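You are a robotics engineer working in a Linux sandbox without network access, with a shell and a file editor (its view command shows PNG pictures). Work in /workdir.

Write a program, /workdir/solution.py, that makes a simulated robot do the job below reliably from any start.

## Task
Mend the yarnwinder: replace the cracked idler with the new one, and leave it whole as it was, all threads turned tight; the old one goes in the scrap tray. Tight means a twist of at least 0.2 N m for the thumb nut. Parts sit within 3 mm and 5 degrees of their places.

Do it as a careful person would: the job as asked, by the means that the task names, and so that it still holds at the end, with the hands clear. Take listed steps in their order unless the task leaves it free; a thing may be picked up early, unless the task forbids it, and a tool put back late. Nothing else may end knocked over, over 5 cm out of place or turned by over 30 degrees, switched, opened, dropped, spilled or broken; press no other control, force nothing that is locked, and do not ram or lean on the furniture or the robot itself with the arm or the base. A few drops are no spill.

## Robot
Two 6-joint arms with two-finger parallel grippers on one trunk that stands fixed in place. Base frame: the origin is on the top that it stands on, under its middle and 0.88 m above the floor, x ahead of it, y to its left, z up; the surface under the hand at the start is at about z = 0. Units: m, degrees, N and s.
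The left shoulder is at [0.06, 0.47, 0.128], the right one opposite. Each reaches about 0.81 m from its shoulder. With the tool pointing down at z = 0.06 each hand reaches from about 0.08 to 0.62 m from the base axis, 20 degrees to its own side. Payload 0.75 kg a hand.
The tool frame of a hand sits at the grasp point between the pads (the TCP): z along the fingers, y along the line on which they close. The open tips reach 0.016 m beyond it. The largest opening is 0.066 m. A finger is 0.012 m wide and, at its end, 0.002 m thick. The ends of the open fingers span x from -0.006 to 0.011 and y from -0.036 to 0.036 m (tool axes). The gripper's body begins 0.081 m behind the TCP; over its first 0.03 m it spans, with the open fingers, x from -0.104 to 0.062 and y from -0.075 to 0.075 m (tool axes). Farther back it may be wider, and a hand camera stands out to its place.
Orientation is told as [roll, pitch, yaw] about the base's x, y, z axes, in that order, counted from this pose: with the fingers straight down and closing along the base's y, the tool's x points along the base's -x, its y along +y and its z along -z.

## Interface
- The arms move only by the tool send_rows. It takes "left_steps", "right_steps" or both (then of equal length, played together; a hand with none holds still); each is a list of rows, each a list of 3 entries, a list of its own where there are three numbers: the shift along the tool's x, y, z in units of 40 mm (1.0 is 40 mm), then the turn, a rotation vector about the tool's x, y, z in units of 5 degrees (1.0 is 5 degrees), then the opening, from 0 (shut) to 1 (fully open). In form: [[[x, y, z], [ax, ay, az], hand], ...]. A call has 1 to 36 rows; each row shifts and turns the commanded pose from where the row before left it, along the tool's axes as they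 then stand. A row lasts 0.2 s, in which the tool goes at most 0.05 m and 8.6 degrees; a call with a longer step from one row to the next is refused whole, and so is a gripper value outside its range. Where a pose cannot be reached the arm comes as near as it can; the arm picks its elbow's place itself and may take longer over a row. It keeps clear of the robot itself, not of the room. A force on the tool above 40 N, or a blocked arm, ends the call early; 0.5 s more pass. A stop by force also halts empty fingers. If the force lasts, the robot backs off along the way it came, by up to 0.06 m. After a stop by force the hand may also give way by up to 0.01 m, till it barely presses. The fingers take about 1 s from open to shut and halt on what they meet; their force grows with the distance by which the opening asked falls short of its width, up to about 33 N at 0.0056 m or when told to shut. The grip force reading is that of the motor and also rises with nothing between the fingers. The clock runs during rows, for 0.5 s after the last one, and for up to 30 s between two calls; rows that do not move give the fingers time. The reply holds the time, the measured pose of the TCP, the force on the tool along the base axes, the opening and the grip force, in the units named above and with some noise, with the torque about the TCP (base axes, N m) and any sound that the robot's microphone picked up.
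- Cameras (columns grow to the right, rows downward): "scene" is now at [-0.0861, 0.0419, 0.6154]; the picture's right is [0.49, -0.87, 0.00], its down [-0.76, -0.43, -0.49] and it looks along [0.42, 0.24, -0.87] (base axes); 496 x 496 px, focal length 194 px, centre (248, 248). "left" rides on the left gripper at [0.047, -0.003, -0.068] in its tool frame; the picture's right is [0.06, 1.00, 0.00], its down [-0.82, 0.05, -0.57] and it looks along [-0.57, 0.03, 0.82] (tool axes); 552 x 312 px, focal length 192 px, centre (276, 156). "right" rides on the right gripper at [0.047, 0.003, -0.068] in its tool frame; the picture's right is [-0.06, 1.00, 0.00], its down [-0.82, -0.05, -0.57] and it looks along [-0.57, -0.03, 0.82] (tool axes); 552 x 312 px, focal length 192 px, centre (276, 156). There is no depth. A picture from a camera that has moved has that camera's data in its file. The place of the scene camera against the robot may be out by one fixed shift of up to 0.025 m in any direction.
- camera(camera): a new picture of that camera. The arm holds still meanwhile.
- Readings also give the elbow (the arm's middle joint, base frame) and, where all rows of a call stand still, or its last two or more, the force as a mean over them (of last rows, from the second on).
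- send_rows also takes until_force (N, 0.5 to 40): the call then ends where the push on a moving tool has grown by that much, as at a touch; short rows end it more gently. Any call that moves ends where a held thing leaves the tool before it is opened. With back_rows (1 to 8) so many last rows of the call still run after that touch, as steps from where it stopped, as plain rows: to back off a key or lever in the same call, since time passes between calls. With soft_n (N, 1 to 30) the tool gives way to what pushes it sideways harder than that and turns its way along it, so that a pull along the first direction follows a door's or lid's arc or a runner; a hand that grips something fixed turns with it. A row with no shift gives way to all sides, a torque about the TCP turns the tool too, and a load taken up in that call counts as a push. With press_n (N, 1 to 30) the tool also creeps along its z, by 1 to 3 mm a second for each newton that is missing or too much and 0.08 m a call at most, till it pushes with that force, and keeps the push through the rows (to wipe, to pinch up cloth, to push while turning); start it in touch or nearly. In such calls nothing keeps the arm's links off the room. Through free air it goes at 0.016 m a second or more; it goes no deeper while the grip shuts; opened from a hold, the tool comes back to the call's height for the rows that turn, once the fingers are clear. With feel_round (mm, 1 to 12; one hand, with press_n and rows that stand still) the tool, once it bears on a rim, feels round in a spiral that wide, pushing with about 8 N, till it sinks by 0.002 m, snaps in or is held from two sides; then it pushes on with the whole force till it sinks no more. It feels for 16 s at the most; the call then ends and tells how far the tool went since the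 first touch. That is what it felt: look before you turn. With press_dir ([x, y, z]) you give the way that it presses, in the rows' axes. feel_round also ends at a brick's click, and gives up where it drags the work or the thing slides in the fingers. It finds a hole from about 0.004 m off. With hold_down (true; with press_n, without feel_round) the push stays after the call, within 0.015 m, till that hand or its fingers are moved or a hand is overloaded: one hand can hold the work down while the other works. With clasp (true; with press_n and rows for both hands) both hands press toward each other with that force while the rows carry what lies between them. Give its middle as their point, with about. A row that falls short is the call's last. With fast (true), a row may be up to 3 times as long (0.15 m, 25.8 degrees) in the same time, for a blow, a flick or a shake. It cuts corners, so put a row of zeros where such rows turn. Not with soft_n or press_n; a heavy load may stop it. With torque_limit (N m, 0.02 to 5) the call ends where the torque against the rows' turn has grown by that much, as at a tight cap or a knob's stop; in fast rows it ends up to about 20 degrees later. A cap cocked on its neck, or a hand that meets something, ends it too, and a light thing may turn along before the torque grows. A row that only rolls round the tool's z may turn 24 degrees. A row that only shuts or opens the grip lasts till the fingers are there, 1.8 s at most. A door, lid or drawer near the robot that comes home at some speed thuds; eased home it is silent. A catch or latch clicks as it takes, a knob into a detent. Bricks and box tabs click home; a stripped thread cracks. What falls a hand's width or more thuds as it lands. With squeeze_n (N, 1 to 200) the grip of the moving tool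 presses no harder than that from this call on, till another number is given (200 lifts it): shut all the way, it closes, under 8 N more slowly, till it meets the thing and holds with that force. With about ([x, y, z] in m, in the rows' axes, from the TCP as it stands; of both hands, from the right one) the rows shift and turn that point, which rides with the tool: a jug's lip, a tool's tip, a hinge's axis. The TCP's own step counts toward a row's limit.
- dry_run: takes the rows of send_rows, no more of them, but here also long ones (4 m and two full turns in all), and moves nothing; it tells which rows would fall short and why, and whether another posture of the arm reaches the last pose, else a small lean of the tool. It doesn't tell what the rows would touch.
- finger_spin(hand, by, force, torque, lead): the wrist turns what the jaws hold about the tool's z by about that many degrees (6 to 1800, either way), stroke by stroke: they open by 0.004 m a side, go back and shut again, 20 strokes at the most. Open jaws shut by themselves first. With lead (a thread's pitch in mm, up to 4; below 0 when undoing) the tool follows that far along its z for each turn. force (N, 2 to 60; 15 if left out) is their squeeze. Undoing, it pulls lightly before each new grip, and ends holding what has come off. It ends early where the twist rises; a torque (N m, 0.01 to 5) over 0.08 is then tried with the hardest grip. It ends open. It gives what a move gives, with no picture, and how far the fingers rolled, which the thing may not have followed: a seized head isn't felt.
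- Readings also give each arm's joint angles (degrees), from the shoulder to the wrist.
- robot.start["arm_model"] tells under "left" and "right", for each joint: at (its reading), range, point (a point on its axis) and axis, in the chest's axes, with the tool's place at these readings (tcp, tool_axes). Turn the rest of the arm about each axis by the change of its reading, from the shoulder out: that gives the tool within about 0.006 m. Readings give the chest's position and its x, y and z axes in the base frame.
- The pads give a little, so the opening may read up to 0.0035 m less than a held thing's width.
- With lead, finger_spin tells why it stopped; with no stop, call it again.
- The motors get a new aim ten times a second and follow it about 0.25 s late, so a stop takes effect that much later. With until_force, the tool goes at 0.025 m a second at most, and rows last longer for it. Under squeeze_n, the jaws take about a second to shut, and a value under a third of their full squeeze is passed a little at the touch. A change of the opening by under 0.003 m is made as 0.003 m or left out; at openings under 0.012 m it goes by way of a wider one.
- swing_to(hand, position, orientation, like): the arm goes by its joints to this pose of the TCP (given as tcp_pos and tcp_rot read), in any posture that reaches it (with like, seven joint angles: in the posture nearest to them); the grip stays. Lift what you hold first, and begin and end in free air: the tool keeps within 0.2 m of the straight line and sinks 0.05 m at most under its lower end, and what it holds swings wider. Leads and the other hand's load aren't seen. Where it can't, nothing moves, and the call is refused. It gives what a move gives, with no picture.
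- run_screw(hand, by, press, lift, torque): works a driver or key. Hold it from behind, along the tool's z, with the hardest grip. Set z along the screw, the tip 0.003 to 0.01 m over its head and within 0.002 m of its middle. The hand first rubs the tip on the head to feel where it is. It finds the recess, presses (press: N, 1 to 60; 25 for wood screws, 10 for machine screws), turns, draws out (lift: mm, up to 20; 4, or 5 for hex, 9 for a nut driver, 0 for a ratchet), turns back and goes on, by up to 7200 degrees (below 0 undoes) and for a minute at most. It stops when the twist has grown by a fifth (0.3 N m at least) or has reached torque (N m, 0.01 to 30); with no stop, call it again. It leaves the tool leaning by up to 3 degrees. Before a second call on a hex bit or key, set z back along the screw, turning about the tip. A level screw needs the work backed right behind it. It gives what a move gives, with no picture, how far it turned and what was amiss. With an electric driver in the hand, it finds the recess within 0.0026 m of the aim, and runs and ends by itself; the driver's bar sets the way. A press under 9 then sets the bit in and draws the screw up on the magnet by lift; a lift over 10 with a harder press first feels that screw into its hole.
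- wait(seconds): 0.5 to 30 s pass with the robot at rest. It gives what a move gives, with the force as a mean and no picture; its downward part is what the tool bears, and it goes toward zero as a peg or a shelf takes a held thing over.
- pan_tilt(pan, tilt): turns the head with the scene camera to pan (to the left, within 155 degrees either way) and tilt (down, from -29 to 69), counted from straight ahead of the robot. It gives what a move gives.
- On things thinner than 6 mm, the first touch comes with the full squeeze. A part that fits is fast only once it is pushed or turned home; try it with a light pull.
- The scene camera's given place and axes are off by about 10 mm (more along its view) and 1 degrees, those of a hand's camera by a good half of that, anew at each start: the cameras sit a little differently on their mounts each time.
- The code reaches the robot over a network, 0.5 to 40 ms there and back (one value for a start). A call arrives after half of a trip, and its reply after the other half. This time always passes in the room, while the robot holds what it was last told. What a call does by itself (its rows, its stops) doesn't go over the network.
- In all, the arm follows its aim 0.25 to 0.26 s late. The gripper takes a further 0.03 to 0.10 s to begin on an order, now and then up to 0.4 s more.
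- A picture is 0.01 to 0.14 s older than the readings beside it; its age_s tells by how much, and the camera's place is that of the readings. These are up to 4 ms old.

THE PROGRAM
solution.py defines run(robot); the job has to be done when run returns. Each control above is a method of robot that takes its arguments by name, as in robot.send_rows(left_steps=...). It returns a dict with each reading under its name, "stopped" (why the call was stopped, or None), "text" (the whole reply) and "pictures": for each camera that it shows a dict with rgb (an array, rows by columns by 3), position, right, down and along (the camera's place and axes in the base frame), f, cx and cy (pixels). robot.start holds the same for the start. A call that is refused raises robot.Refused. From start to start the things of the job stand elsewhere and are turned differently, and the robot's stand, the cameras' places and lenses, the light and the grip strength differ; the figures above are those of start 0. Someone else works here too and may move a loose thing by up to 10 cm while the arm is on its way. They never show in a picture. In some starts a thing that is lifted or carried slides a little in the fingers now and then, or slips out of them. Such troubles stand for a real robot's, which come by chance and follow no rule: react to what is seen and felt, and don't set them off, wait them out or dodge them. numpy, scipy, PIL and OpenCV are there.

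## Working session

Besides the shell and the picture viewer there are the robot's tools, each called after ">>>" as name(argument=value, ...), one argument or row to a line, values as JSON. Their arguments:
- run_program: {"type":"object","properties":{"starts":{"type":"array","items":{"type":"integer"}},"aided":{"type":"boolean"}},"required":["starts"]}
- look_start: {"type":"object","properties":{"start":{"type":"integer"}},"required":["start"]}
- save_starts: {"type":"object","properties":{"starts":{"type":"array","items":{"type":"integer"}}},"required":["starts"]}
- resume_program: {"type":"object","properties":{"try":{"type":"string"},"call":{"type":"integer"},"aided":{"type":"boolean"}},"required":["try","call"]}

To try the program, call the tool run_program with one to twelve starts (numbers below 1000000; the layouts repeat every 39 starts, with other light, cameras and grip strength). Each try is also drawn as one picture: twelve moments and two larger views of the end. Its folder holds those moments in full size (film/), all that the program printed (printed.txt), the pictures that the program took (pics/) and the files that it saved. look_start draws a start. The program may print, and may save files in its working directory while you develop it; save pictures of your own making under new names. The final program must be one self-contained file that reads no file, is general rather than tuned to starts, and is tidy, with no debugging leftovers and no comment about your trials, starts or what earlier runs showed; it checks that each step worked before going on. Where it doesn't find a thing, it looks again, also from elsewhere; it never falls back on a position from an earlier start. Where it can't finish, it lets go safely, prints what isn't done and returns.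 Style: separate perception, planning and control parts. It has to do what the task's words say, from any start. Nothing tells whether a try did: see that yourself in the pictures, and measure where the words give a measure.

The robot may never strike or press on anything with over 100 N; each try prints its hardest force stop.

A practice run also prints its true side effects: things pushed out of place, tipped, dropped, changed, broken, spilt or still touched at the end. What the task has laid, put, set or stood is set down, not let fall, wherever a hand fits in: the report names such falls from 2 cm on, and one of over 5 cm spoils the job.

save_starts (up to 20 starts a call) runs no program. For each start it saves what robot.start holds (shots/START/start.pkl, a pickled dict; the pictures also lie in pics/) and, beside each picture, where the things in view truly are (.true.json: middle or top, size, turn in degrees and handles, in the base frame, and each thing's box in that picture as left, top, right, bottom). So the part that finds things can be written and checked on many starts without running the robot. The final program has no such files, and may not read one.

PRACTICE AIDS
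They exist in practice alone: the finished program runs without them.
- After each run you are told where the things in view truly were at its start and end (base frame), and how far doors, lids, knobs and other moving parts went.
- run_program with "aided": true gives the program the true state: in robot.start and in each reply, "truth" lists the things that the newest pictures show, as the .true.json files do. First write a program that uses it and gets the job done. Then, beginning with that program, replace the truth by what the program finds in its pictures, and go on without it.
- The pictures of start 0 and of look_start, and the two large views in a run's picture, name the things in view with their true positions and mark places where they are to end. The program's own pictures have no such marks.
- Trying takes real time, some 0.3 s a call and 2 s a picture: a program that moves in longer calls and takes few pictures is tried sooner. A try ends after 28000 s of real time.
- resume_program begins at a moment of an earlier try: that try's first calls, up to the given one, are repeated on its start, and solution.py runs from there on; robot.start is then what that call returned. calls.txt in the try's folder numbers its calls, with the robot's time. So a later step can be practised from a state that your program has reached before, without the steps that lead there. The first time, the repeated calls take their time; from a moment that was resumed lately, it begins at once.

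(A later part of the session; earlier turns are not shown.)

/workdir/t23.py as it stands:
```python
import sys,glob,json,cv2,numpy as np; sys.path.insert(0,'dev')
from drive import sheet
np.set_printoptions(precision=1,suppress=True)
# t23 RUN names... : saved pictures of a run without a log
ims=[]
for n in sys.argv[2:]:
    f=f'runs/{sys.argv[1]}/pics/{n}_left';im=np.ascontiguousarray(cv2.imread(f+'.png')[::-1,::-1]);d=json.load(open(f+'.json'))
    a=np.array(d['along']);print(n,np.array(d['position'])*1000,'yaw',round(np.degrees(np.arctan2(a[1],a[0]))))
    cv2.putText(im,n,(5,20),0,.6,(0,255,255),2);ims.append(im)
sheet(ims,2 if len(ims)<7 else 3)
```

```bash
cd /workdir && sed -n 880,1190p solution.py
```

```text
def gripper_boxes(width):
    """Corners of boxes round the gripper, in the frame of the place under its TCP."""
    half = width / 2
    boxes = [((-20, 20), (-75, 75), 75), ((-65, -30), (-25, 25), 62), ((0, 60), (-40, 40), 95),
             ((60, 104), (-40, 40), 95)]
    for side in (-1, 1):
        boxes += [(xs, (side * half, side * (half + thick)), z)
                  for xs, thick, z in (((-10, 10), 9, -17), ((-16, 21), 21, 0), ((-28, 27), 28, 28))]
    return [np.array(list(itertools.product(xs, ys, [z]))) for xs, ys, z in boxes]


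def grown(heights, cells):
    """A height map with all things on it wider by so many cells, or narrower below 0."""
    disc = cv2.getStructuringElement(cv2.MORPH_ELLIPSE, (2 * abs(cells) + 1,) * 2)
    return cv2.dilate(heights, disc) if cells > 0 else cv2.erode(heights, disc)


class Planner:
    """Chooses places and ways for the hand. A stand is a row of x, y and yaw."""

    TURN_LIMIT = 125        # of the hand against the arm
    HEADROOM, LEAN = 14, 22
    ARM, WRIST = 588, 72    # from shoulder to wrist at most; the wrist's height over the shoulder with the TCP at z = 0

    def __init__(self, world, table):
        self.world, self.table, self.shoulder = world, table, world.chain.points[0, :2]
        self.knocks = []        # tool poses at which the arm was stopped

    def bearing(self, xy):
        off = np.asarray(xy) - self.shoulder
        return np.degrees(np.arctan2(off[..., 1], off[..., 0]))

    def turn(self, place):
        return wrapped(yaw_of(place) - self.bearing(place[:2, 3]))

    def span(self, z):
        """How far from the shoulder the hand gets, pointing down at this height."""
        return np.sqrt(self.ARM ** 2 - (z + self.WRIST) ** 2)

    def ceiling(self, xy):
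        """How high the hand gets over these points."""
        return np.sqrt(np.maximum(self.ARM ** 2 - ((xy - self.shoulder) ** 2).sum(-1), 0)) - self.WRIST

    def underside(self, width, lean):
        world, solids = self.world, gripper_boxes(width)
        for thing in world.parts(world.held):
            solids += [carried(FINGERS_DOWN @ thing.seen_from(world.hand), solid.corners) for solid in thing.solids]
        image = plan_view([carried(leant(lean), corners) for corners in solids], np.array([-150, -150]), (61, 61), -1)
        rows, columns = np.nonzero(np.isfinite(image))
        return np.c_[Table.STEP * columns - 150, Table.STEP * rows - 150, image[rows, columns]]

    def floors(self, stands, width, lean, margins, without=None):
        """For each margin and stand, the TCP's height at which the hand or its load would come that near a thing."""
        heights, points = self.table.image(self.world, without), self.underside(width, lean)
        spots = (stands[:, :1] + 1j * stands[:, 1:2]
                 + np.exp(1j * np.radians(stands[:, 2:])) * (points[:, 0] + 1j * points[:, 1]))
        cells = ((np.stack([spots.real, spots.imag], -1) - Table.ORIGIN) / Table.STEP).round().astype(int)
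        columns, rows = np.moveaxis(np.clip(cells, 0, Table.SIZE - 1), -1, 0)
        return np.array([(grown(heights, margin // Table.STEP)[rows, columns] - points[:, 2]).max(1)
                         for margin in margins])

    def room(self, stands, z, without=None, width=FULL_OPENING, lean=0):
        """How far, from -10 to 40 mm, the open hand and its load keep from other things with the TCP at this height."""
        z = max(z, -self.underside(width, lean)[:, 2].min())
        return 5 * (self.floors(stands, width, lean, range(-10, 36, 5), without) <= z + 4).sum(0) - 10

    def route(self, goal):
        """Tool poses that lead to the goal in three legs: up, across and down. A load is kept as low as is safe."""
        start = self.world.hand.pose
        ends = np.array([[*tool[:3, 3], self.turn(place_under(tool))] for tool in (start, goal)])
        if np.linalg.norm(ends[1, :2] - ends[0, :2]) < 8 and abs(ends[1, 3] - ends[0, 3]) < 5:
            return [line_between(start, goal, 12)]
        count = int(max(np.linalg.norm(ends[1, :2] - ends[0, :2]) / 15, abs(ends[1, 3] - ends[0, 3]) / 4)) + 2
        x, y, z, turn = np.linspace(*ends, count).T
        stands = np.c_[x, y, turn + self.bearing(np.c_[x, y])]
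        floors = np.maximum(*[self.floors(stands, self.world.width, lean_of(tool), [15])[0]
                              for tool in (start, goal)]) + self.HEADROOM
        z = np.maximum(floors, z.min() if self.world.held else max(z.max(), floors.max()))
        z = np.minimum(np.maximum.accumulate(z), np.maximum.accumulate(z[::-1])[::-1])
        z = np.minimum(z, np.maximum(floors, self.ceiling(np.c_[x, y])))
        leans = np.linspace(lean_of(start), lean_of(goal), count)
        way = [above(flat(x, y, 0, yaw), height, lean=lean) for (x, y, yaw), height, lean in zip(stands, z, leans)]
        across = [pose for here, there in zip(way, way[1:]) for pose in line_between(here, there, 22)]
        up, down = line_between(start, way[0], 12), line_between(way[-1], goal, 12)
        legs = [up, across] if len(up) > 1 else [up + across]
        return legs + [down] if len(down) > 1 else legs[:-1] + [legs[-1] + down]

    def stands_at(self, centres):
        """Stands over the centres, with the hand turned every way that the arm allows."""
        turns = np.arange(-105, 106, 15)
        return np.c_[np.repeat(centres, len(turns), 0), (self.bearing(centres)[:, None] + turns).ravel()]

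    def swing_needed(self, stands):
        now = self.turn(place_under(self.world.hand.pose))
        return np.abs(wrapped(stands[:, 2] - self.bearing(stands[:, :2])) - now)

    def knocks_at(self, stand, lean):
        """How often the hand has met something when it stood about so."""
        tool = above(flat(stand[0], stand[1], 0, stand[2]), 0, lean=lean)
        return sum(np.linalg.norm((knock - tool)[:2, 3]) < 30 and np.linalg.norm(step_between(knock, tool)[3:]) < 0.35
                   for knock in self.knocks)

    def approach(self, thing):
        """The yaw and lean at which the hand best comes down on a round thing, and the room that it has there.

        Both fingers should be at one height. The hand leans only where it finds no room upright. Near the
        pedestal it has to stay in line with the arm, and nearer still to lean away as well.
        """
        stands, options = self.stands_at(thing.pose[None, :2, 3]), []
        distance = np.linalg.norm(stands[0, :2] - self.shoulder)
        slant = np.abs([flat(yaw=yaw)[:3, 1] @ thing.pose[:3, 2] for yaw in stands[:, 2]])
        turns = np.abs(wrapped(stands[:, 2] - self.bearing(stands[:, :2])))
        for lean in (self.LEAN,) if distance < 160 else (0, self.LEAN, -self.LEAN):
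            room = self.room(stands, thing.pose[2, 3] + thing.grip.z, thing, thing.grip.opening * FULL_OPENING, lean)
            cramp = np.maximum(np.minimum(150 + turns, 198) - lean * np.cos(np.radians(turns)) - distance, 0)
            knocks = np.array([self.knocks_at(stand, lean) for stand in stands])
            merit = room + 40 * (room > 0) - 42 * (lean != 0) - 60 * (slant + knocks) - 4 * cramp
            options += zip(merit - self.swing_needed(stands) / 20, stands[:, 2], itertools.repeat(lean), room)
        return max(options)[1:]

    def free_spot(self):
        """A place on the bare table for the held thing, handy to the winder but clear of its tall parts.

        The new idler is also kept away from the tray, where the works are to stand.
        """
        world, centres = self.world, grid(np.arange(100, 421, 15), np.arange(-100, 451, 15))
        x, y, _ = carried(inverse(world.base.pose), np.c_[centres, np.zeros(len(centres))]).T
        reach = np.linalg.norm(centres - self.shoulder, axis=1)
        fit = (np.hypot(np.maximum(np.abs(x) - 120, 0), y) > 115) & (reach > 200) & (reach < 520)
        stands = self.stands_at(centres[fit & (np.linalg.norm(centres, axis=1) > 160)])
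        room = np.minimum(self.room(stands, 0), self.room(stands, 0, lean=lean_of(inverse(world.held.local))))
        if room.max() < 15:
            raise Failed("there is no free spot on the table")
        way = np.linalg.norm(stands[:, :2] - world.hand.pose[:2, 3], axis=1)
        near_tray = np.maximum(200 - np.linalg.norm(stands[:, :2] - world.tray.pose[:2, 3], axis=1), 0)
        cost = way / 15 + self.swing_needed(stands) / 20 + (world.held is world.new) * near_tray / 3
        x, y, yaw = stands[np.argmax(np.where(room < 15, -np.inf, room - cost))]
        return flat(x, y, 0, yaw)

    def leeway(self, stance):
        """The room that the upright hand has round the new idler while the works stand so on the tray."""
        world = self.world
        with world.supposing(world.cover, world.tray, stance):
            _, lean, room = self.approach(world.new)
        return 0 if lean else room

    def stance(self):
        """How the works can stand on the tray, in its frame: one shaft in a corner, both wheels on the rim."""
        world = self.world
        grasp = above(flat(), world.cover.grip.z, world.cover.grip.x)

        def merit(option):
            tool = world.tray.pose @ option @ grasp
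            with world.supposing(world.cover, world.hand, inverse(grasp)):
                room = self.room(np.array([[*tool[:2, 3], yaw_of(place_under(tool))]]), tool[2, 3], world.tray)[0]
            turn = self.turn(world.tray.pose @ option)
            swing = abs(turn) + abs(turn - self.turn(world.base.pose))
            crank_droops = abs(carried(option, (DRIVE_X, 0, 0))[0]) > 50
            return (2 * min(room, 20) + 25 * (room > 0) + 1.5 * np.clip(self.leeway(option), 0, 20)
                    - swing / 20 - 5 * crank_droops)

        options = [flat(yaw=half) @ flat(36 * end, 23.5 * end * side, -1.5, 20.5 * side) @ flat(-shaft)
                   for half in (0, 180) for side in (-1, 1) for end, shaft in ((-1, DRIVE_X), (1, SPINDLE_X))]
        options = [option for option in options if abs(self.turn(world.tray.pose @ option)) < self.TURN_LIMIT]
        return max(options, key=merit)

    def view(self, tool):
        """The tool pose moved clear of all things, within reach, and aside where the held works would hide the view."""
        sides = [tool @ flat(y=side * self.world.laden * (40 + tool[2, 3] / 2)) for side in (-1, 1)]
        tool = min(sides, key=lambda pose: np.linalg.norm((pose - self.world.hand.pose)[:2, 3])
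                   + 5 * max(np.linalg.norm(pose[:2, 3] - self.shoulder), 500))
        stand = np.array([[*tool[:2, 3], yaw_of(place_under(tool))]])
        z = max(tool[2, 3], self.floors(stand, self.world.width, lean_of(tool), [15])[0, 0] + self.HEADROOM)
        off = tool[:2, 3] - self.shoulder
        return frame(tool[:3, :3], (*(self.shoulder + off * min(1, self.span(z) / np.linalg.norm(off))), z))

    def lookouts(self, thing):
        """High tool poses from which to seek a thing: first round where it was, then over the rest of the table."""
        x, y = np.clip(thing.pose[:2, 3], (150, -20), (360, 400))
        centres = [(x, y, 0), (x, y, 70), (x, y, -70), (200, 120, -30), (250, 330, 0), (250, 330, -80)]
        return [above(flat(x, y, 0, self.bearing((x, y)) + turn), 240, -50) for x, y, turn in centres]


# ======================================================================================================
# Control: the arm
# ======================================================================================================

def pose_read(reply, side):
    rot = Rotation.from_euler("xyz", reply[side + "_tcp_rot"], degrees=True).as_matrix()
    return frame(rot, 1000 * np.array(reply[side + "_tcp_pos"])) @ FINGERS_DOWN


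def camera_pose(shot):
    rot = Rotation.from_matrix(np.transpose([shot["right"], shot["down"], shot["along"]])).as_matrix()
    return frame(rot, 1000 * np.array(shot["position"]))


class Arm:
    """The left arm. Its soft joints trail their aim, by friction either way, by the load and by a learnt droop."""

    FRICTION = np.radians([0.13, 0.95, 0.55, 0.12, 0.25, 0.1])
    STIFFNESS = 137e3       # N mm / rad

    def __init__(self, robot, world):
        self.robot, self.world, self.chain = robot, world, world.chain
        self.droop, self.opening, self.load = np.zeros(6), 1.0, 0.0
        self.read(robot.start)
        self.aim = self.chain.pose(self.joints)

    @property
    def pose(self):
        return self.world.hand.pose

    @property
    def lag(self):
        return self.chain.solve(self.aim, self.joints) - self.joints

    @property
    def bereft(self):
        return self.world.held is not None and self.width < self.world.held.grip.width - 10

    def read(self, reply):
        self.joints = self.chain.solve(pose_read(reply, "left"), np.radians(reply["left_joint angles"])[Chain.JOINTS])
        self.width, self.twist = 1000 * reply["left_width"], reply["left_torque"][2]
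        self.world.arm_moved(self.joints, self.width)
        self.stopped = reply["stopped"]
        trouble = self.stopped or "out of reach" in reply["text"] and "a pose was out of reach"
        if trouble:
            self.aim = self.chain.pose(self.joints + (0 if self.stopped else self.give(self.joints)))
        if self.bereft:
            raise Upset(f"the {self.world.held.name} slipped out of the fingers")
        if trouble:
            raise Upset("the arm was stopped: " + trouble)

    def joints_for(self, goal, near):
        return self.chain.solve(goal, near + self.world.joint_error) - self.world.joint_error

    def give(self, joints):
        """How far the joints rest from their aim, friction aside."""
        tool, twists = self.chain.forward(joints)
        return self.droop + self.load / self.STIFFNESS * twists.T @ (0, 0, 1, tool[1, 3], -tool[0, 3], 0)

    def send(self, aims, openings=None):
        """Plays commanded poses, one a row."""
        rows = list(zip(aims, openings or [self.opening] * len(aims)))
        for first in range(0, len(rows), 36):
            steps = []
            for aim, self.opening in rows[first:first + 36]:
                step, self.aim = step_between(self.aim, aim), aim
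                steps.append([(step[:3] / 40).tolist(), (np.degrees(step[3:]) / 5).tolist(), float(self.opening)])
            self.read(self.robot.send_rows(left_steps=steps))

    def swing(self, goal):
        joints = self.joints_for(goal, self.joints)
        self.aim = self.chain.pose(joints + self.give(joints))
        self.read(self.robot.swing_to(
            hand="left", position=(self.aim[:3, 3] / 1000).tolist(), like=np.insert(np.degrees(joints), 2, 0).tolist(),
            orientation=Rotation.from_matrix((self.aim @ FINGERS_DOWN)[:3, :3]).as_euler("xyz", degrees=True).tolist()))

    def follow(self, poses, free=True):
        """Leads the tool through the poses, aiming each joint past its place by its friction."""
        joints, sense, run, aims = self.joints, np.zeros(6), np.zeros(6), []
        for pose in poses:
            change = self.joints_for(pose, joints) - joints
            turning = np.where(np.abs(change) > np.radians(0.05) / len(poses), np.sign(change), sense)
            joints, sense, run = joints + change, turning, np.where(turning == sense, run, 0) + np.abs(change)
            aim = self.chain.pose(joints + self.give(joints) + sense * self.FRICTION)
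            aims += line_between(aims[-1] if aims else self.aim, aim, 45, 8)
        self.send(aims)
        if free:
            surplus = self.lag - self.give(self.joints) - sense * self.FRICTION
            self.droop += (run > np.radians(0.25)) * np.clip(surplus, -0.008, 0.008) * (0.1, 0.4, 0.3, 0.1, 0.1, 0.1)

    def move(self, goal, pace=15, free=True):
        self.follow(line_between(self.pose, goal, pace), free)

    def miss(self, goal):
        return step_between(goal, self.pose)

    def settle(self, goal, within=0.7):
        for _ in range(5):
            miss = self.miss(goal)
            if np.linalg.norm(miss[:2]) < within and abs(miss[2]) < 1.5 and np.abs(miss[3:]).max() < np.radians(0.6):
                break
            self.move(goal)

    def relax(self):
        """Takes back the push on whatever the tool touches."""
        self.send(line_between(self.aim, self.chain.pose(self.joints + self.give(self.joints)), 45, 8))

    def grip(self, opening):
        self.send([self.aim] * 4, [opening] * 4)

    def ease_open(self, opening):
        """Lets go step by step, so that a squeezed thing does not spring away."""
        first = (self.width - 2.5) / FULL_OPENING
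        steps = np.linspace(first, opening, max(int((opening - first) / 0.05), 1), endpoint=False)
        openings = [*np.repeat(steps[:4], 4), *[opening] * 4]
        self.send([self.aim] * len(openings), openings)

    def roll(self, centre, angles, openings=None):
        """Turns the wrist alone, to each of the angles from the aim centre; positive is clockwise from above."""
        self.send([centre @ flat(yaw=angle) for angle in angles], openings)


# ======================================================================================================
# Control: the job
# ======================================================================================================

class Hands:
```

```bash
cd /workdir && sed -n 1190,1642p solution.py
```

```text
class Hands:
    """Finding, taking and placing things."""

    def __init__(self, robot):
        start = robot.start
        chain = Chain(start["arm_model"]["left"], start["chest position"])
        mount = inverse(pose_read(start, "left")) @ camera_pose(start["pictures"]["left"])
        self.robot, self.world = robot, World(chain, mount, camera_pose(start["pictures"]["scene"]))
        self.arm, self.lookout = Arm(robot, self.world), Lookout(robot, self.world)
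        self.planner, self.astray = Planner(self.world, self.lookout.table), None

    def travel(self, goal):
        for leg in self.planner.route(goal):
            self.arm.follow(leg)

    def rise(self, by):
        self.arm.move(flat(z=by) @ self.arm.pose, 8, free=False)

    def calibrate(self, view):
        """Measures the hand camera's place, with this view behind the fingers or else with others."""
        for view in [view] + self.planner.lookouts(self.world.base):
            self.travel(self.planner.view(view))
            sights = []
            for opening in (0.54, 1):
                self.arm.grip(opening)
                sights.append((self.lookout.picture(), self.arm.width))
            if self.lookout.find_fingers(*sights):
                return
        raise Failed("the hand's camera does not show the fingers")

    def locate(self, thing, view):
        """Finds a thing from this view, or else from higher up and from elsewhere."""
        for number, view in enumerate([view] + self.planner.lookouts(thing)):
            self.travel(self.planner.view(view))
            if self.lookout.find(thing, anywhere=number > 0):
                return
        raise Failed(f"the {thing.name} was not found")

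    def look(self, thing, slack=0.5):
        if not self.lookout.confirm(self.lookout.picture(), thing, slack):
            raise Upset(f"the {thing.name} is not where it was")

    def look_past(self, thing):
        """Looks at a thing under the held works, which the wrist turns aside for that."""
        centre = self.arm.aim
        for start, end in ((0, 35), (35, -35), (-35, 0)):
            self.arm.roll(centre, np.linspace(start, end, abs(end - start) // 5 + 1))
            if end:
                self.look(thing, 1)

    def grasp(self, thing, lift=0):
        return above(thing.pose, thing.grip.z + lift, thing.grip.x + thing.lean / 4, lean=thing.lean)

    def face(self, thing):
        """Chooses how the hand is to take a loose round thing, and turns the thing's frame that way."""
        thing.lean = 0
        if thing.period == 1 and thing.parent is None:
            yaw, thing.lean, _ = self.planner.approach(thing)
            thing.local = thing.local @ flat(yaw=yaw - yaw_of(thing.local))

    def reach(self, thing):
        """Brings the open fingers round a thing."""
        arm, whole = self.arm, self.world.base if thing.rides_on(self.world.base) else thing
        self.face(thing)
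        self.locate(whole, self.grasp(thing, 100))
        self.face(thing)
        arm.grip(thing.grip.opening)
        self.travel(self.grasp(thing, 25))
        self.look(whole, 2)
        arm.settle(self.grasp(thing, 22), 1.2)
        arm.move(self.grasp(thing), 6)
        self.centre(thing, whole)

    def centre(self, thing, whole):
        self.look(whole)
        self.arm.settle(self.grasp(thing))
        self.arm.relax()

    def lift(self, thing):
        """Shuts the fingers on a thing and lifts it a little."""
        arm, world = self.arm, self.world
        arm.grip(0)
        if abs(arm.width - thing.grip.width) > 5:
            arm.grip(thing.grip.opening)
            self.lose(thing)
            raise Upset(f"the fingers missed the {thing.name}")
        parent, local, start = thing.parent, thing.local, arm.pose
        world.attach(thing, world.hand, spread(1.5, 0.7, 1, thing.period > 1))
        arm.load = thing.grip.weight
        arm.move(flat(z=11) @ start, 3, free=False)
        if thing is world.cover:
            for part in (world.crank, world.cone):
                world.loosen(part, spread(0.5, 1.5, 2))
        picture = self.lookout.picture()
        slid = inverse(thing.local)[2, 3] - thing.grip.z
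        if slid > 6 or parent is world.base and not self.lookout.winder_stayed(picture):
            arm.move(flat(z=max(slid, 0)) @ start, 3, free=False)
            self.release(parent, local, spread(0.3 if parent else 5, 1), thing.grip.opening)
            raise Upset(f"the {thing.name} did not come away")

    def holding(self, place):
        """The tool pose that puts the held thing there."""
        return place @ inverse(self.world.held.local)

    def release(self, parent, local, deviations, opening=1):
        thing, self.arm.load = self.world.held, 0
        self.arm.relax()
        self.world.put(thing, parent, local, deviations)
        self.arm.ease_open(opening)

    def lower(self, place):
        """Lowers the held thing onto a place till it is borne. Gives its height over the place."""
        for depth in (3, 7, 11):
            self.arm.move(self.holding(place @ flat(z=-depth)), 2, free=False)
            height = self.world.held.pose[2, 3] - place[2, 3]
            if height > 2 - depth:
                break
        return height

    def set_down(self, place, parent=None, opening=1):
        """Stands the held thing on the place, which is given on the parent, and lets go."""
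        thing, surface = self.world.held, place if parent is None else parent.pose @ place
        self.arm.move(self.holding(surface @ flat(z=5)), 5)
        height = self.lower(surface)
        if height > 7:
            self.lookout.table.block(surface, 40, surface[2, 3] + height)
            raise Upset(f"something is under the {thing.name}")
        self.release(parent, place, spread(5, 0.1, 0.05), opening)
        self.rise(25)
        self.look(parent or thing, 2)
        if share([thing]) < 0.4:
            self.lose(thing)
            raise Upset(f"the {thing.name} is not where it was put")

    def lay_aside(self):
        spot = self.planner.free_spot()
        self.travel(self.holding(spot @ flat(z=20)))
        self.lookout.picture()
        self.set_down(spot)

    def lose(self, thing):
        """Notes that a thing has got away, most likely straight down."""
        self.astray, self.arm.load = thing, 0
        deviations = Lookout.LEANING if thing is self.world.cover else Lookout.STANDING
        self.world.put(thing, None, levelled(thing.pose), deviations)

    def recover(self):
        """After an upset: draws the hand back, and seeks a thing that has got away."""
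        arm = self.arm
        if arm.stopped:
            self.planner.knocks.append(arm.pose)
        if arm.bereft:
            self.lose(self.world.held)
        if not self.world.held and arm.opening == 0:
            arm.grip(1 if self.astray else np.clip((arm.width + 10) / FULL_OPENING, 0.6, 1))
        self.rise(np.clip(180 - arm.pose[2, 3], 1, 30))
        if self.astray:
            self.locate(self.astray, above(place_under(arm.pose), 160, -45))
            self.astray = None


class Job(Hands):
    """The steps of the repair. Each goes on from the state that it finds, so that it can be begun anew."""

    ATTEMPTS = 6
    STROKE = 20             # degrees each way; the fingers must miss the cone
    FIRM, TIGHT = 0.35, 0.45        # N m as read, of which the wrist's own friction is up to 0.15

    def survey(self):
        world, arm = self.world, self.arm
        if not world.base.known:
            self.lookout.begin()
        if np.linalg.norm(pose_read(self.robot.start, "right")[:2, 3] - world.base.pose[:2, 3]) < 400:
            self.robot.swing_to(hand="right", position=[0.3, -0.42, 0.33], orientation=[0, 0, 0])
        view = self.planner.view(above(world.base.pose, 265, -60))
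        arm.swing(view)
        self.calibrate(view)
        self.locate(world.base, view)
        for x, z, yaw in ((-40, 220, 40), (-40, 220, -40), (-110, 170, 0)):
            arm.move(self.planner.view(above(world.base.pose, z, x, yaw=yaw)), 25)
            self.look(world.base)
        self.crank_yaw = yaw_of(world.crank.seen_from(world.base))
        for thing, turn in ((world.tray, -25), (world.new, 25)):
            xy = thing.pose[:2, 3]
            self.locate(thing, above(flat(*xy, 0, self.planner.bearing(xy) + turn), 180, -30))
        self.lookout.map_from_head()

    def take(self, thing):
        if self.world.held is not thing:
            self.reach(thing)
            if thing is self.world.nut and thing.parent is self.world.base:
                self.undo_nut()
            self.lift(thing)
        if thing.lean:
            self.lay_aside()
            self.take(thing)

    # ---- the nut

    @property
    def nut_gap(self):
        return self.world.nut.local[2, 3] - COVER_TOP

    def roll_nut(self, centre, angles, openings=None):
        """Turns the wrist, which ends with the nut in the fingers. Gives the twist."""
        self.arm.roll(centre, angles, openings)
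        if abs(self.arm.width - self.world.nut.grip.width) > 3:
            raise Upset("the fingers are not on the nut")
        return self.arm.twist

    def free_nut(self, centre):
        self.arm.send([self.arm.aim] * 4 + [centre], [self.world.nut.grip.opening] * 5)

    def measure_nut(self):
        self.world.loosen(self.world.nut, spread(z=1.5))
        self.centre(self.world.nut, self.world.base)

    def strokes(self, sense, count):
        """Turns the nut, in with sense 1 and out with -1, and measures it again. Tells whether it got firm."""
        centre, angles = self.arm.aim, sense * self.STROKE * np.array([1, 0, -1, -1, 0, 1, 1, 1])
        openings = [self.world.nut.grip.opening] * 3 + [0] * 5
        firm = any(self.roll_nut(centre, angles, openings) > self.FIRM and sense > 0 for _ in range(count))
        self.free_nut(centre)
        self.measure_nut()
        return firm

    def undo_nut(self):
        for _ in range(12):
            last = self.nut_gap > THREAD_TOP - COVER_TOP - 0.8
            self.strokes(-1, 20 if last else 10)
            if last:
                return
        raise Failed("the nut does not come off")

    def tighten_nut(self):
        """Turns the nut in till it is tight, or till it is firm and the fingers slide on it again and again."""
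        twists = []
        while max(twists, default=0) < self.TIGHT and sum(twist > self.FIRM for twist in twists) < 3:
            if len(twists) > 30:
                raise Upset("the nut does not get tight")
            twists.append(self.wring())
            if twists[-1] > self.FIRM:
                self.measure_nut()
        if self.nut_gap > 2.5:
            raise Upset("the nut binds before it is down")
        print(f"The nut is tight at a reading of {max(twists):.2f} N m.")

    def wring(self):
        """One stroke in small steps, till the nut is tight or the fingers slide. Gives the greatest twist."""
        centre, angle, twist, most = self.arm.aim, -self.STROKE, 0, 0
        self.roll_nut(centre, [angle] * 5, [self.world.nut.grip.opening] + [0] * 4)
        while angle < self.STROKE and most < self.TIGHT and (most <= self.FIRM or twist > most - 0.07):
            angle = min(self.STROKE, angle + (10 if most < 0.25 else 3))
            twist = self.roll_nut(centre, [angle] * 3)
            most = max(most, twist)
        self.arm.roll(centre, [angle - 1.5])
        self.free_nut(centre)
        return most

    # ---- fitting parts

    def insert(self, seat, top, catches):
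        """Puts the held thing on the stud, down to the seat.

        At the height top over the seat it meets the stud, and at each of the catches it may stick.
        Each further attempt aims a little to another side.
        """
        arm, world, thing = self.arm, self.world, self.world.held
        aside, trim = np.zeros(2), np.zeros(2)

        def over(lift, x=0, y=0, yaw=0):
            return self.holding(world.base.pose @ flat(*(aside + trim + (x, y)), seat + lift, yaw))

        def off():
            return thing.seen_from(world.base)[:3, 3] - (*aside, seat)

        def come_to(catch):
            """Down in short steps, each of which makes up for how far the one before went aside."""
            for lift in np.arange(catch + 1, off()[2] - 1.2, 2.5)[::-1]:
                arm.move(over(lift), free=lift > top)
                trim[:] = np.clip(trim - 0.8 * off()[:2], -2.5, 2.5)

        def passes(catch):
            come_to(catch)
            phases = np.arange(12) * np.pi / 6
            circle = np.c_[np.cos(phases), np.sin(phases), world.laden * 2 * np.sin(2 * phases)]
            wiggles = [[over(catch - 6, *way) for way in size * circle] + [over(catch - 6)] for size in (0.8, 1.5, 2.2)]
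            for way in [line_between(arm.pose, over(catch - 6), 2)] + wiggles:
                arm.follow(way, free=False)
                if off()[2] < max(catch - 3.6, 1.7):
                    return True
            return False

        self.locate(world.base, over(max(55, top + 40)))
        for side in ((0, 0), (-1, 0), (1, 0), (0, -1), (0, 1)):
            aside[:], trim[:] = side, 0
            self.travel(over(top + 30))
            if not world.laden:
                self.look(world.base)
            arm.move(over(top + 8), 6)
            (self.look_past if world.laden else self.look)(world.base)
            arm.settle(over(top + 3), 0.45)
            if all(passes(catch) for catch in catches):
                break
        else:
            raise Upset(f"the {thing.name} does not go on")
        arm.move(over(-2), 3, free=False)
        self.release(world.base, flat(z=seat), spread(0.3, 3, 0.3, 0.3 * (thing.period > 1)), thing.grip.opening)
        self.look(world.base)
        if share([thing]) < 0.5:
            self.lose(thing)
        if self.astray or abs(thing.local[2, 3] - seat) > 1.5:
            raise Upset(f"the {thing.name} is not home")

    # ---- the steps

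    def make_new_idler_handy(self):
        """Moves the new idler if it lies too near the pedestal or the place where the works are to stand."""
        if self.world.held is None and self.planner.leeway(self.planner.stance()) < 15:
            self.reach(self.world.new)
            self.lift(self.world.new)
        if self.world.held:
            self.lay_aside()

    def remove_nut(self):
        self.take(self.world.nut)
        self.lay_aside()

    def park_works(self):
        arm, world = self.arm, self.world
        self.take(world.cover)
        self.locate(world.tray, self.holding(world.tray.pose @ self.planner.stance() @ flat(15, 0, 45)))
        stance = self.planner.stance()

        def over(lift, x=0):
            return self.holding(world.tray.pose @ stance @ flat(x, 0, lift))

        self.locate(world.tray, over(40, 15))
        self.travel(over(38))
        arm.settle(over(30), 1)
        if abs(self.lower(world.tray.pose @ stance)) > 4.5:
            raise Upset("the works do not come to stand on the tray")
        self.release(None, world.tray.pose @ stance, spread(3, 2, 2, 2))
        for part in (world.crank, world.cone):
            world.loosen(part, spread(1, 1.5, 4))
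        self.rise(25)
        self.look(world.cover)

    def remove_old_idler(self):
        self.take(self.world.old)
        self.lay_aside()

    def fit_new_idler(self):
        self.take(self.world.new)
        self.insert(IDLER_SEAT, STUD_TOP - IDLER_SEAT, (STUD_TOP - IDLER_SEAT, STUD_SHOULDER - IDLER_SEAT))

    def refit_works(self):
        self.take(self.world.cover)
        self.insert(0, STUD_TOP - COVER_FOOT, (BASE_TOP - SHAFT_FOOT, STUD_SHOULDER - COVER_FOOT))

    def set_crank(self):
        arm, world, crank = self.arm, self.world, self.world.crank
        for _ in range(5):
            self.locate(world.base, above(world.base.pose, 170, -110))
            self.lookout.find_crank()
            off = wrapped(yaw_of(crank.seen_from(world.base)) - self.crank_yaw)
            if abs(off) < 2:
                return
            self.reach(crank)
            centre = arm.aim
            arm.grip(0)
            arm.roll(centre, np.linspace(0, off, int(abs(off) / 4) + 2))
            arm.grip(crank.grip.opening)
            crank.local = crank.local @ flat(yaw=-off)
        raise Upset("the crank does not stay as it was")

    def refit_nut(self):
        nut = self.world.nut
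        if nut.parent is self.world.base:
            self.reach(nut)
        else:
            self.take(nut)
            self.insert(THREAD_TOP, STUD_TOP - THREAD_TOP, (STUD_TOP - THREAD_TOP,))
            self.centre(nut, self.world.base)
        for _ in range(12):
            if self.nut_gap < 2 or self.strokes(1, int(np.clip((self.nut_gap - 1.6) * 7, 1, 10))):
                return self.tighten_nut()
        raise Upset("the nut does not take the thread")

    @property
    def scrapped(self):
        return (np.abs(self.world.old.seen_from(self.world.tray)[:3, 3]) < (22, 9, TRAY_FLOOR + 3)).all()

    def scrap_old_idler(self):
        world = self.world
        if world.held is None and self.scrapped:
            for thing in (world.tray, world.old):
                self.locate(thing, above(place_under(self.arm.pose), 130))
            if self.scrapped:
                return
        self.take(world.old)
        places = [flat(z=TRAY_FLOOR, yaw=yaw) for yaw in (90, -90)]
        place = min(places, key=lambda place: abs(self.planner.turn(world.tray.pose @ place)))
        self.locate(world.tray, self.holding(world.tray.pose @ place @ flat(z=70)))
        self.travel(self.holding(world.tray.pose @ place @ flat(z=36)))
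        self.look(world.tray, 2)
        self.set_down(place, world.tray, 0.9)

    def persist(self, step):
        for attempt in range(self.ATTEMPTS):
            try:
                if attempt:
                    self.recover()
                return step()
            except Upset as trouble:
                print(f"Beginning anew, because {trouble}.")
        raise Failed("it went wrong again and again")

    def let_go(self):
        """Sets down what the hand holds, in its proper way if that works, and draws the hand clear."""
        for way in (self.park_works if self.world.laden else self.lay_aside, self.lower_here):
            if self.world.held and not self.arm.bereft:
                with contextlib.suppress(Failed, self.robot.Refused):
                    way()
        with contextlib.suppress(Failed, self.robot.Refused):
            self.rise(max(220 - self.arm.pose[2, 3], 1))

    def lower_here(self):
        arm = self.arm
        while arm.pose[2, 3] > 15:
            goal = flat(z=-8) @ arm.pose
            arm.move(goal, 4, free=False)
            if arm.miss(goal)[2] < -5:
                break
        self.release(None, self.world.held.pose, Lookout.STANDING)

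    def steps(self):
        return [self.survey, self.make_new_idler_handy, self.remove_nut, self.park_works, self.remove_old_idler,
                self.fit_new_idler, self.refit_works, self.set_crank, self.refit_nut, self.scrap_old_idler,
                self.set_crank]


def run(robot):
    job = Job(robot)
    steps = job.steps()
    try:
        while steps:
            job.persist(steps[0])
            steps.pop(0)
        print("The yarnwinder is mended.")
    except (Failed, robot.Refused) as trouble:
        print(f"Stopped, because {trouble}. Not done:", ", ".join(step.__name__.replace("_", " ") for step in steps))
    job.let_go()
```

```bash
cd /workdir && python3 t23.py 055_start520 036 044 047 054 062 069; sed -n 36,90p runs/055_start520/calls.txt | tr '\n' ';'
```

```text
036 [188.1 255.9  87.1] yaw 48
044 [190.1 254.1 101.5] yaw 47
047 [ 55.2 251.4 112.1] yaw 0
054 [ 54.  255.8 110.7] yaw 0
062 [ 96.2 297.  108.9] yaw -88
069 [ 96.2 292.8 114.2] yaw -87
36 66.3 s send_rows;37 66.4 s camera;38 71.9 s send_rows;39 71.9 s camera;40 73.5 s send_rows;41 74.8 s send_rows;42 76.3 s send_rows;43 77.6 s send_rows;44 79.5 s send_rows;45 79.5 s camera;46 81.1 s send_rows;47 82.4 s send_rows;48 83.8 s send_rows;49 85.2 s send_rows;50 91.8 s send_rows;51 91.8 s camera;52 93.3 s send_rows;53 94.9 s send_rows;54 95.6 s send_rows;55 100.3 s send_rows;56 101.7 s send_rows;57 101.7 s camera;58 104.7 s send_rows;59 108.0 s send_rows;60 108.1 s camera;61 110.0 s send_rows;62 111.8 s send_rows;63 111.8 s camera;64 112.8 s send_rows;65 114.1 s send_rows;66 114.1 s camera;67 115.2 s send_rows;68 115.9 s send_rows;69 116.7 s send_rows;70 117.4 s send_rows;71 118.1 s send_rows;72 118.8 s send_rows;73 121.6 s send_rows;74 124.5 s send_rows;75 127.9 s send_rows;76 130.8 s send_rows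;77 133.9 s send_rows;78 136.9 s send_rows;79 139.8 s send_rows;80 142.7 s send_rows;81 145.7 s send_rows;82 148.6 s send_rows;83 150.3 s send_rows;84 150.4 s camera;85 151.4 s send_rows;86 152.1 s send_rows;87 152.8 s send_rows;88 155.4 s send_rows;89 158.4 s send_rows;90 161.1 s send_rows;
```

View /workdir/v/a.png

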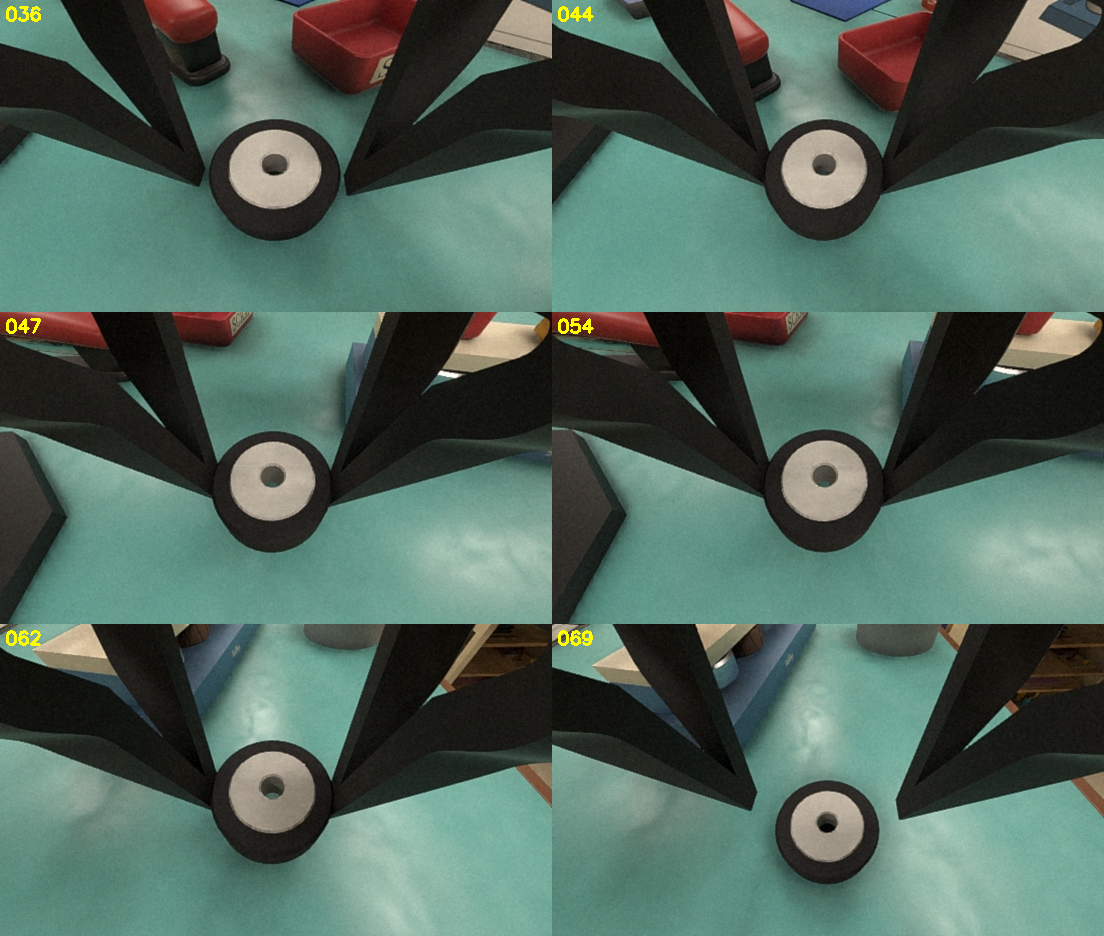

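View /workdir/runs/055_start520/film.png

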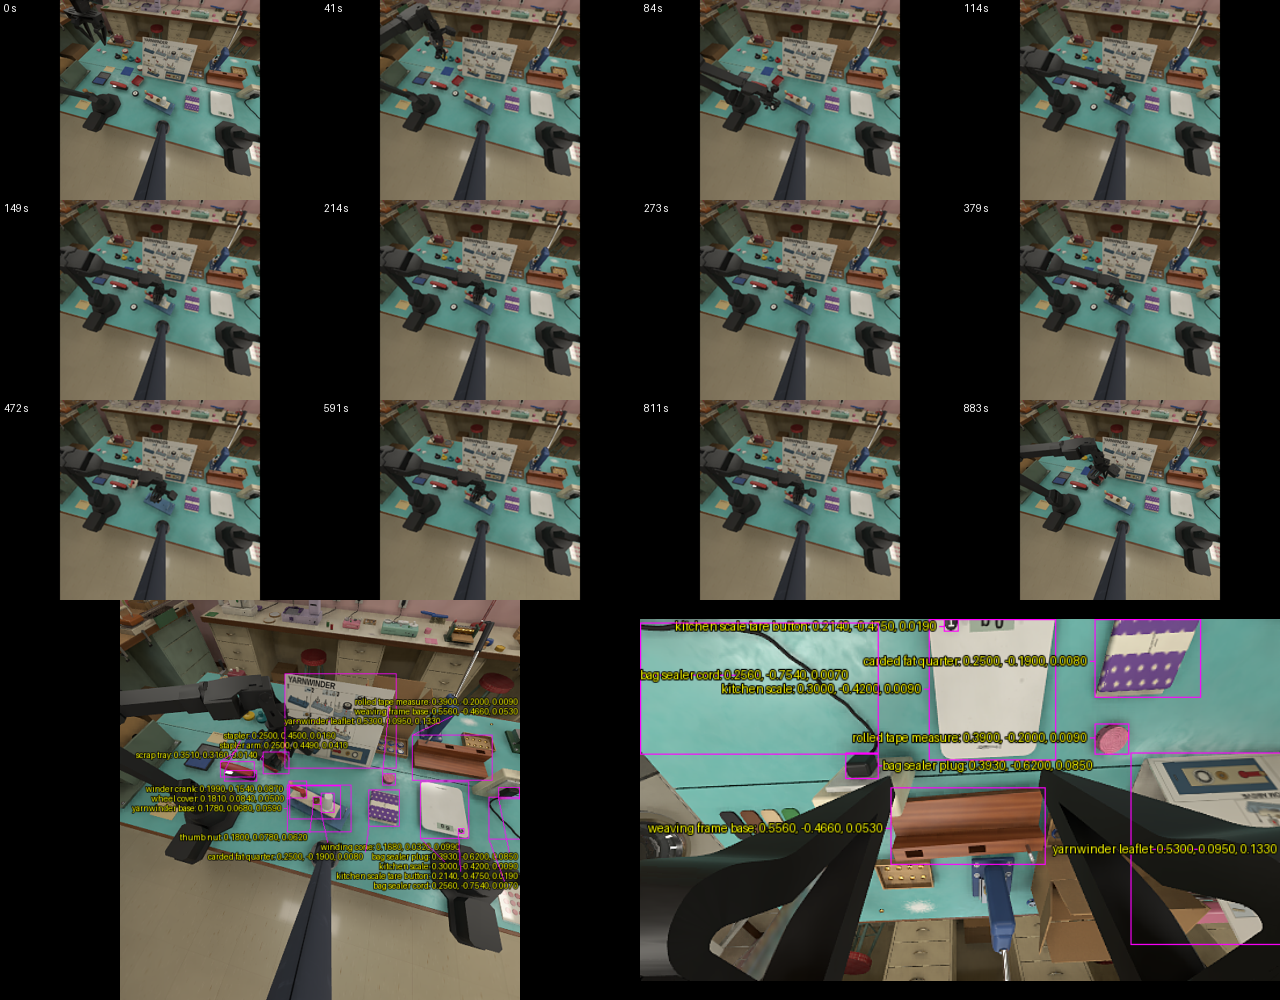

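```bash
cd /workdir && cat dev/wrapper.py && cat t11.py | head -60 && ls runs/*/log* 2>/dev/null | wc -l; ls runs/050_start70 runs/049_* | head -30
```

```text
import sys; sys.path.insert(0,'/workdir/dev')
from drive import *
S=module()
@wrap
def run(robot):
    open('src.py','w').write(source());trace(S,robot,'trace.txt');S.run(robot)
import sys; sys.path.insert(0,'dev')
from drive import *
import cv2
# t11 RUN call call ... : raw pictures
L=logof(sys.argv[1]);ims=[]
for k in map(int,sys.argv[2:]):
    im=np.ascontiguousarray(L[k][2]['pictures']['left']['rgb'][::-1,::-1,::-1]);cv2.putText(im,str(k),(5,20),0,.6,(0,255,255),2);ims.append(im)
sheet(ims,2 if len(ims)<7 else 3)
332
runs/049_start390:
calls.txt
ck_fit_new_idler_196.pkl
ck_make_new_idler_handy_16.pkl
ck_park_works_145.pkl
ck_refit_nut_276.pkl
ck_refit_works_233.pkl
ck_remove_nut_16.pkl
ck_remove_old_idler_173.pkl
ck_scrap_old_idler_459.pkl
ck_set_crank_272.pkl
ck_set_crank_484.pkl
ck_survey_0.pkl
film
film.png
log.pkl
log_0120.pkl
log_0240.pkl
log_0360.pkl
log_0480.pkl
pics
printed.txt
solution.py
src.py
trace.txt

runs/049_start391:
calls.txt
ck_fit_new_idler_191.pkl
ck_make_new_idler_handy_16.pkl
```

```bash
cd /workdir && cat t7.py && ls dev && cat dev/ed.py && nproc
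```

```text
import sys; sys.path.insert(0,'dev')
from fake import *
for k in map(int,sys.argv[1:]):
    os.makedirs(f'/tmp/fk{k}',exist_ok=True);os.chdir(f'/tmp/fk{k}')
    S=module();f=Fake(S,k);r=Rec(f);trace(S,r,'trace.txt');t0=time.time();S.run(r);print(k,f.result(),len(r.log),sum(n=='camera' for n,_,_ in r.log),round(time.time()-t0))
__pycache__
base.py
ck_a.pkl
ck_b.pkl
ck_c.pkl
ck_d.pkl
ck_e.pkl
ck_f.pkl
ck_g.pkl
ck_h.pkl
ck_i.pkl
ctl0.py
ctl1.py
d0.pkl
drive.py
ed.py
fake.py
fp.pkl
model0.py
probe_head.py
solution_v1.py
solution_v3.py
solution_v6.py
src_v1
src_v2
src_v3
src_v4
src_v5
src_v6
vis0.py
wrapper.py
wrapper_fumble.py
wrapper_lean.py
wrapper_m.py
def sub(p,*pairs):
    p='/workdir/'+p;s=open(p).read()
    for a,b in pairs:
        assert s.count(a)==1,(p,s.count(a),a);s=s.replace(a,b)
    open(p,'w').write(s)
2
```

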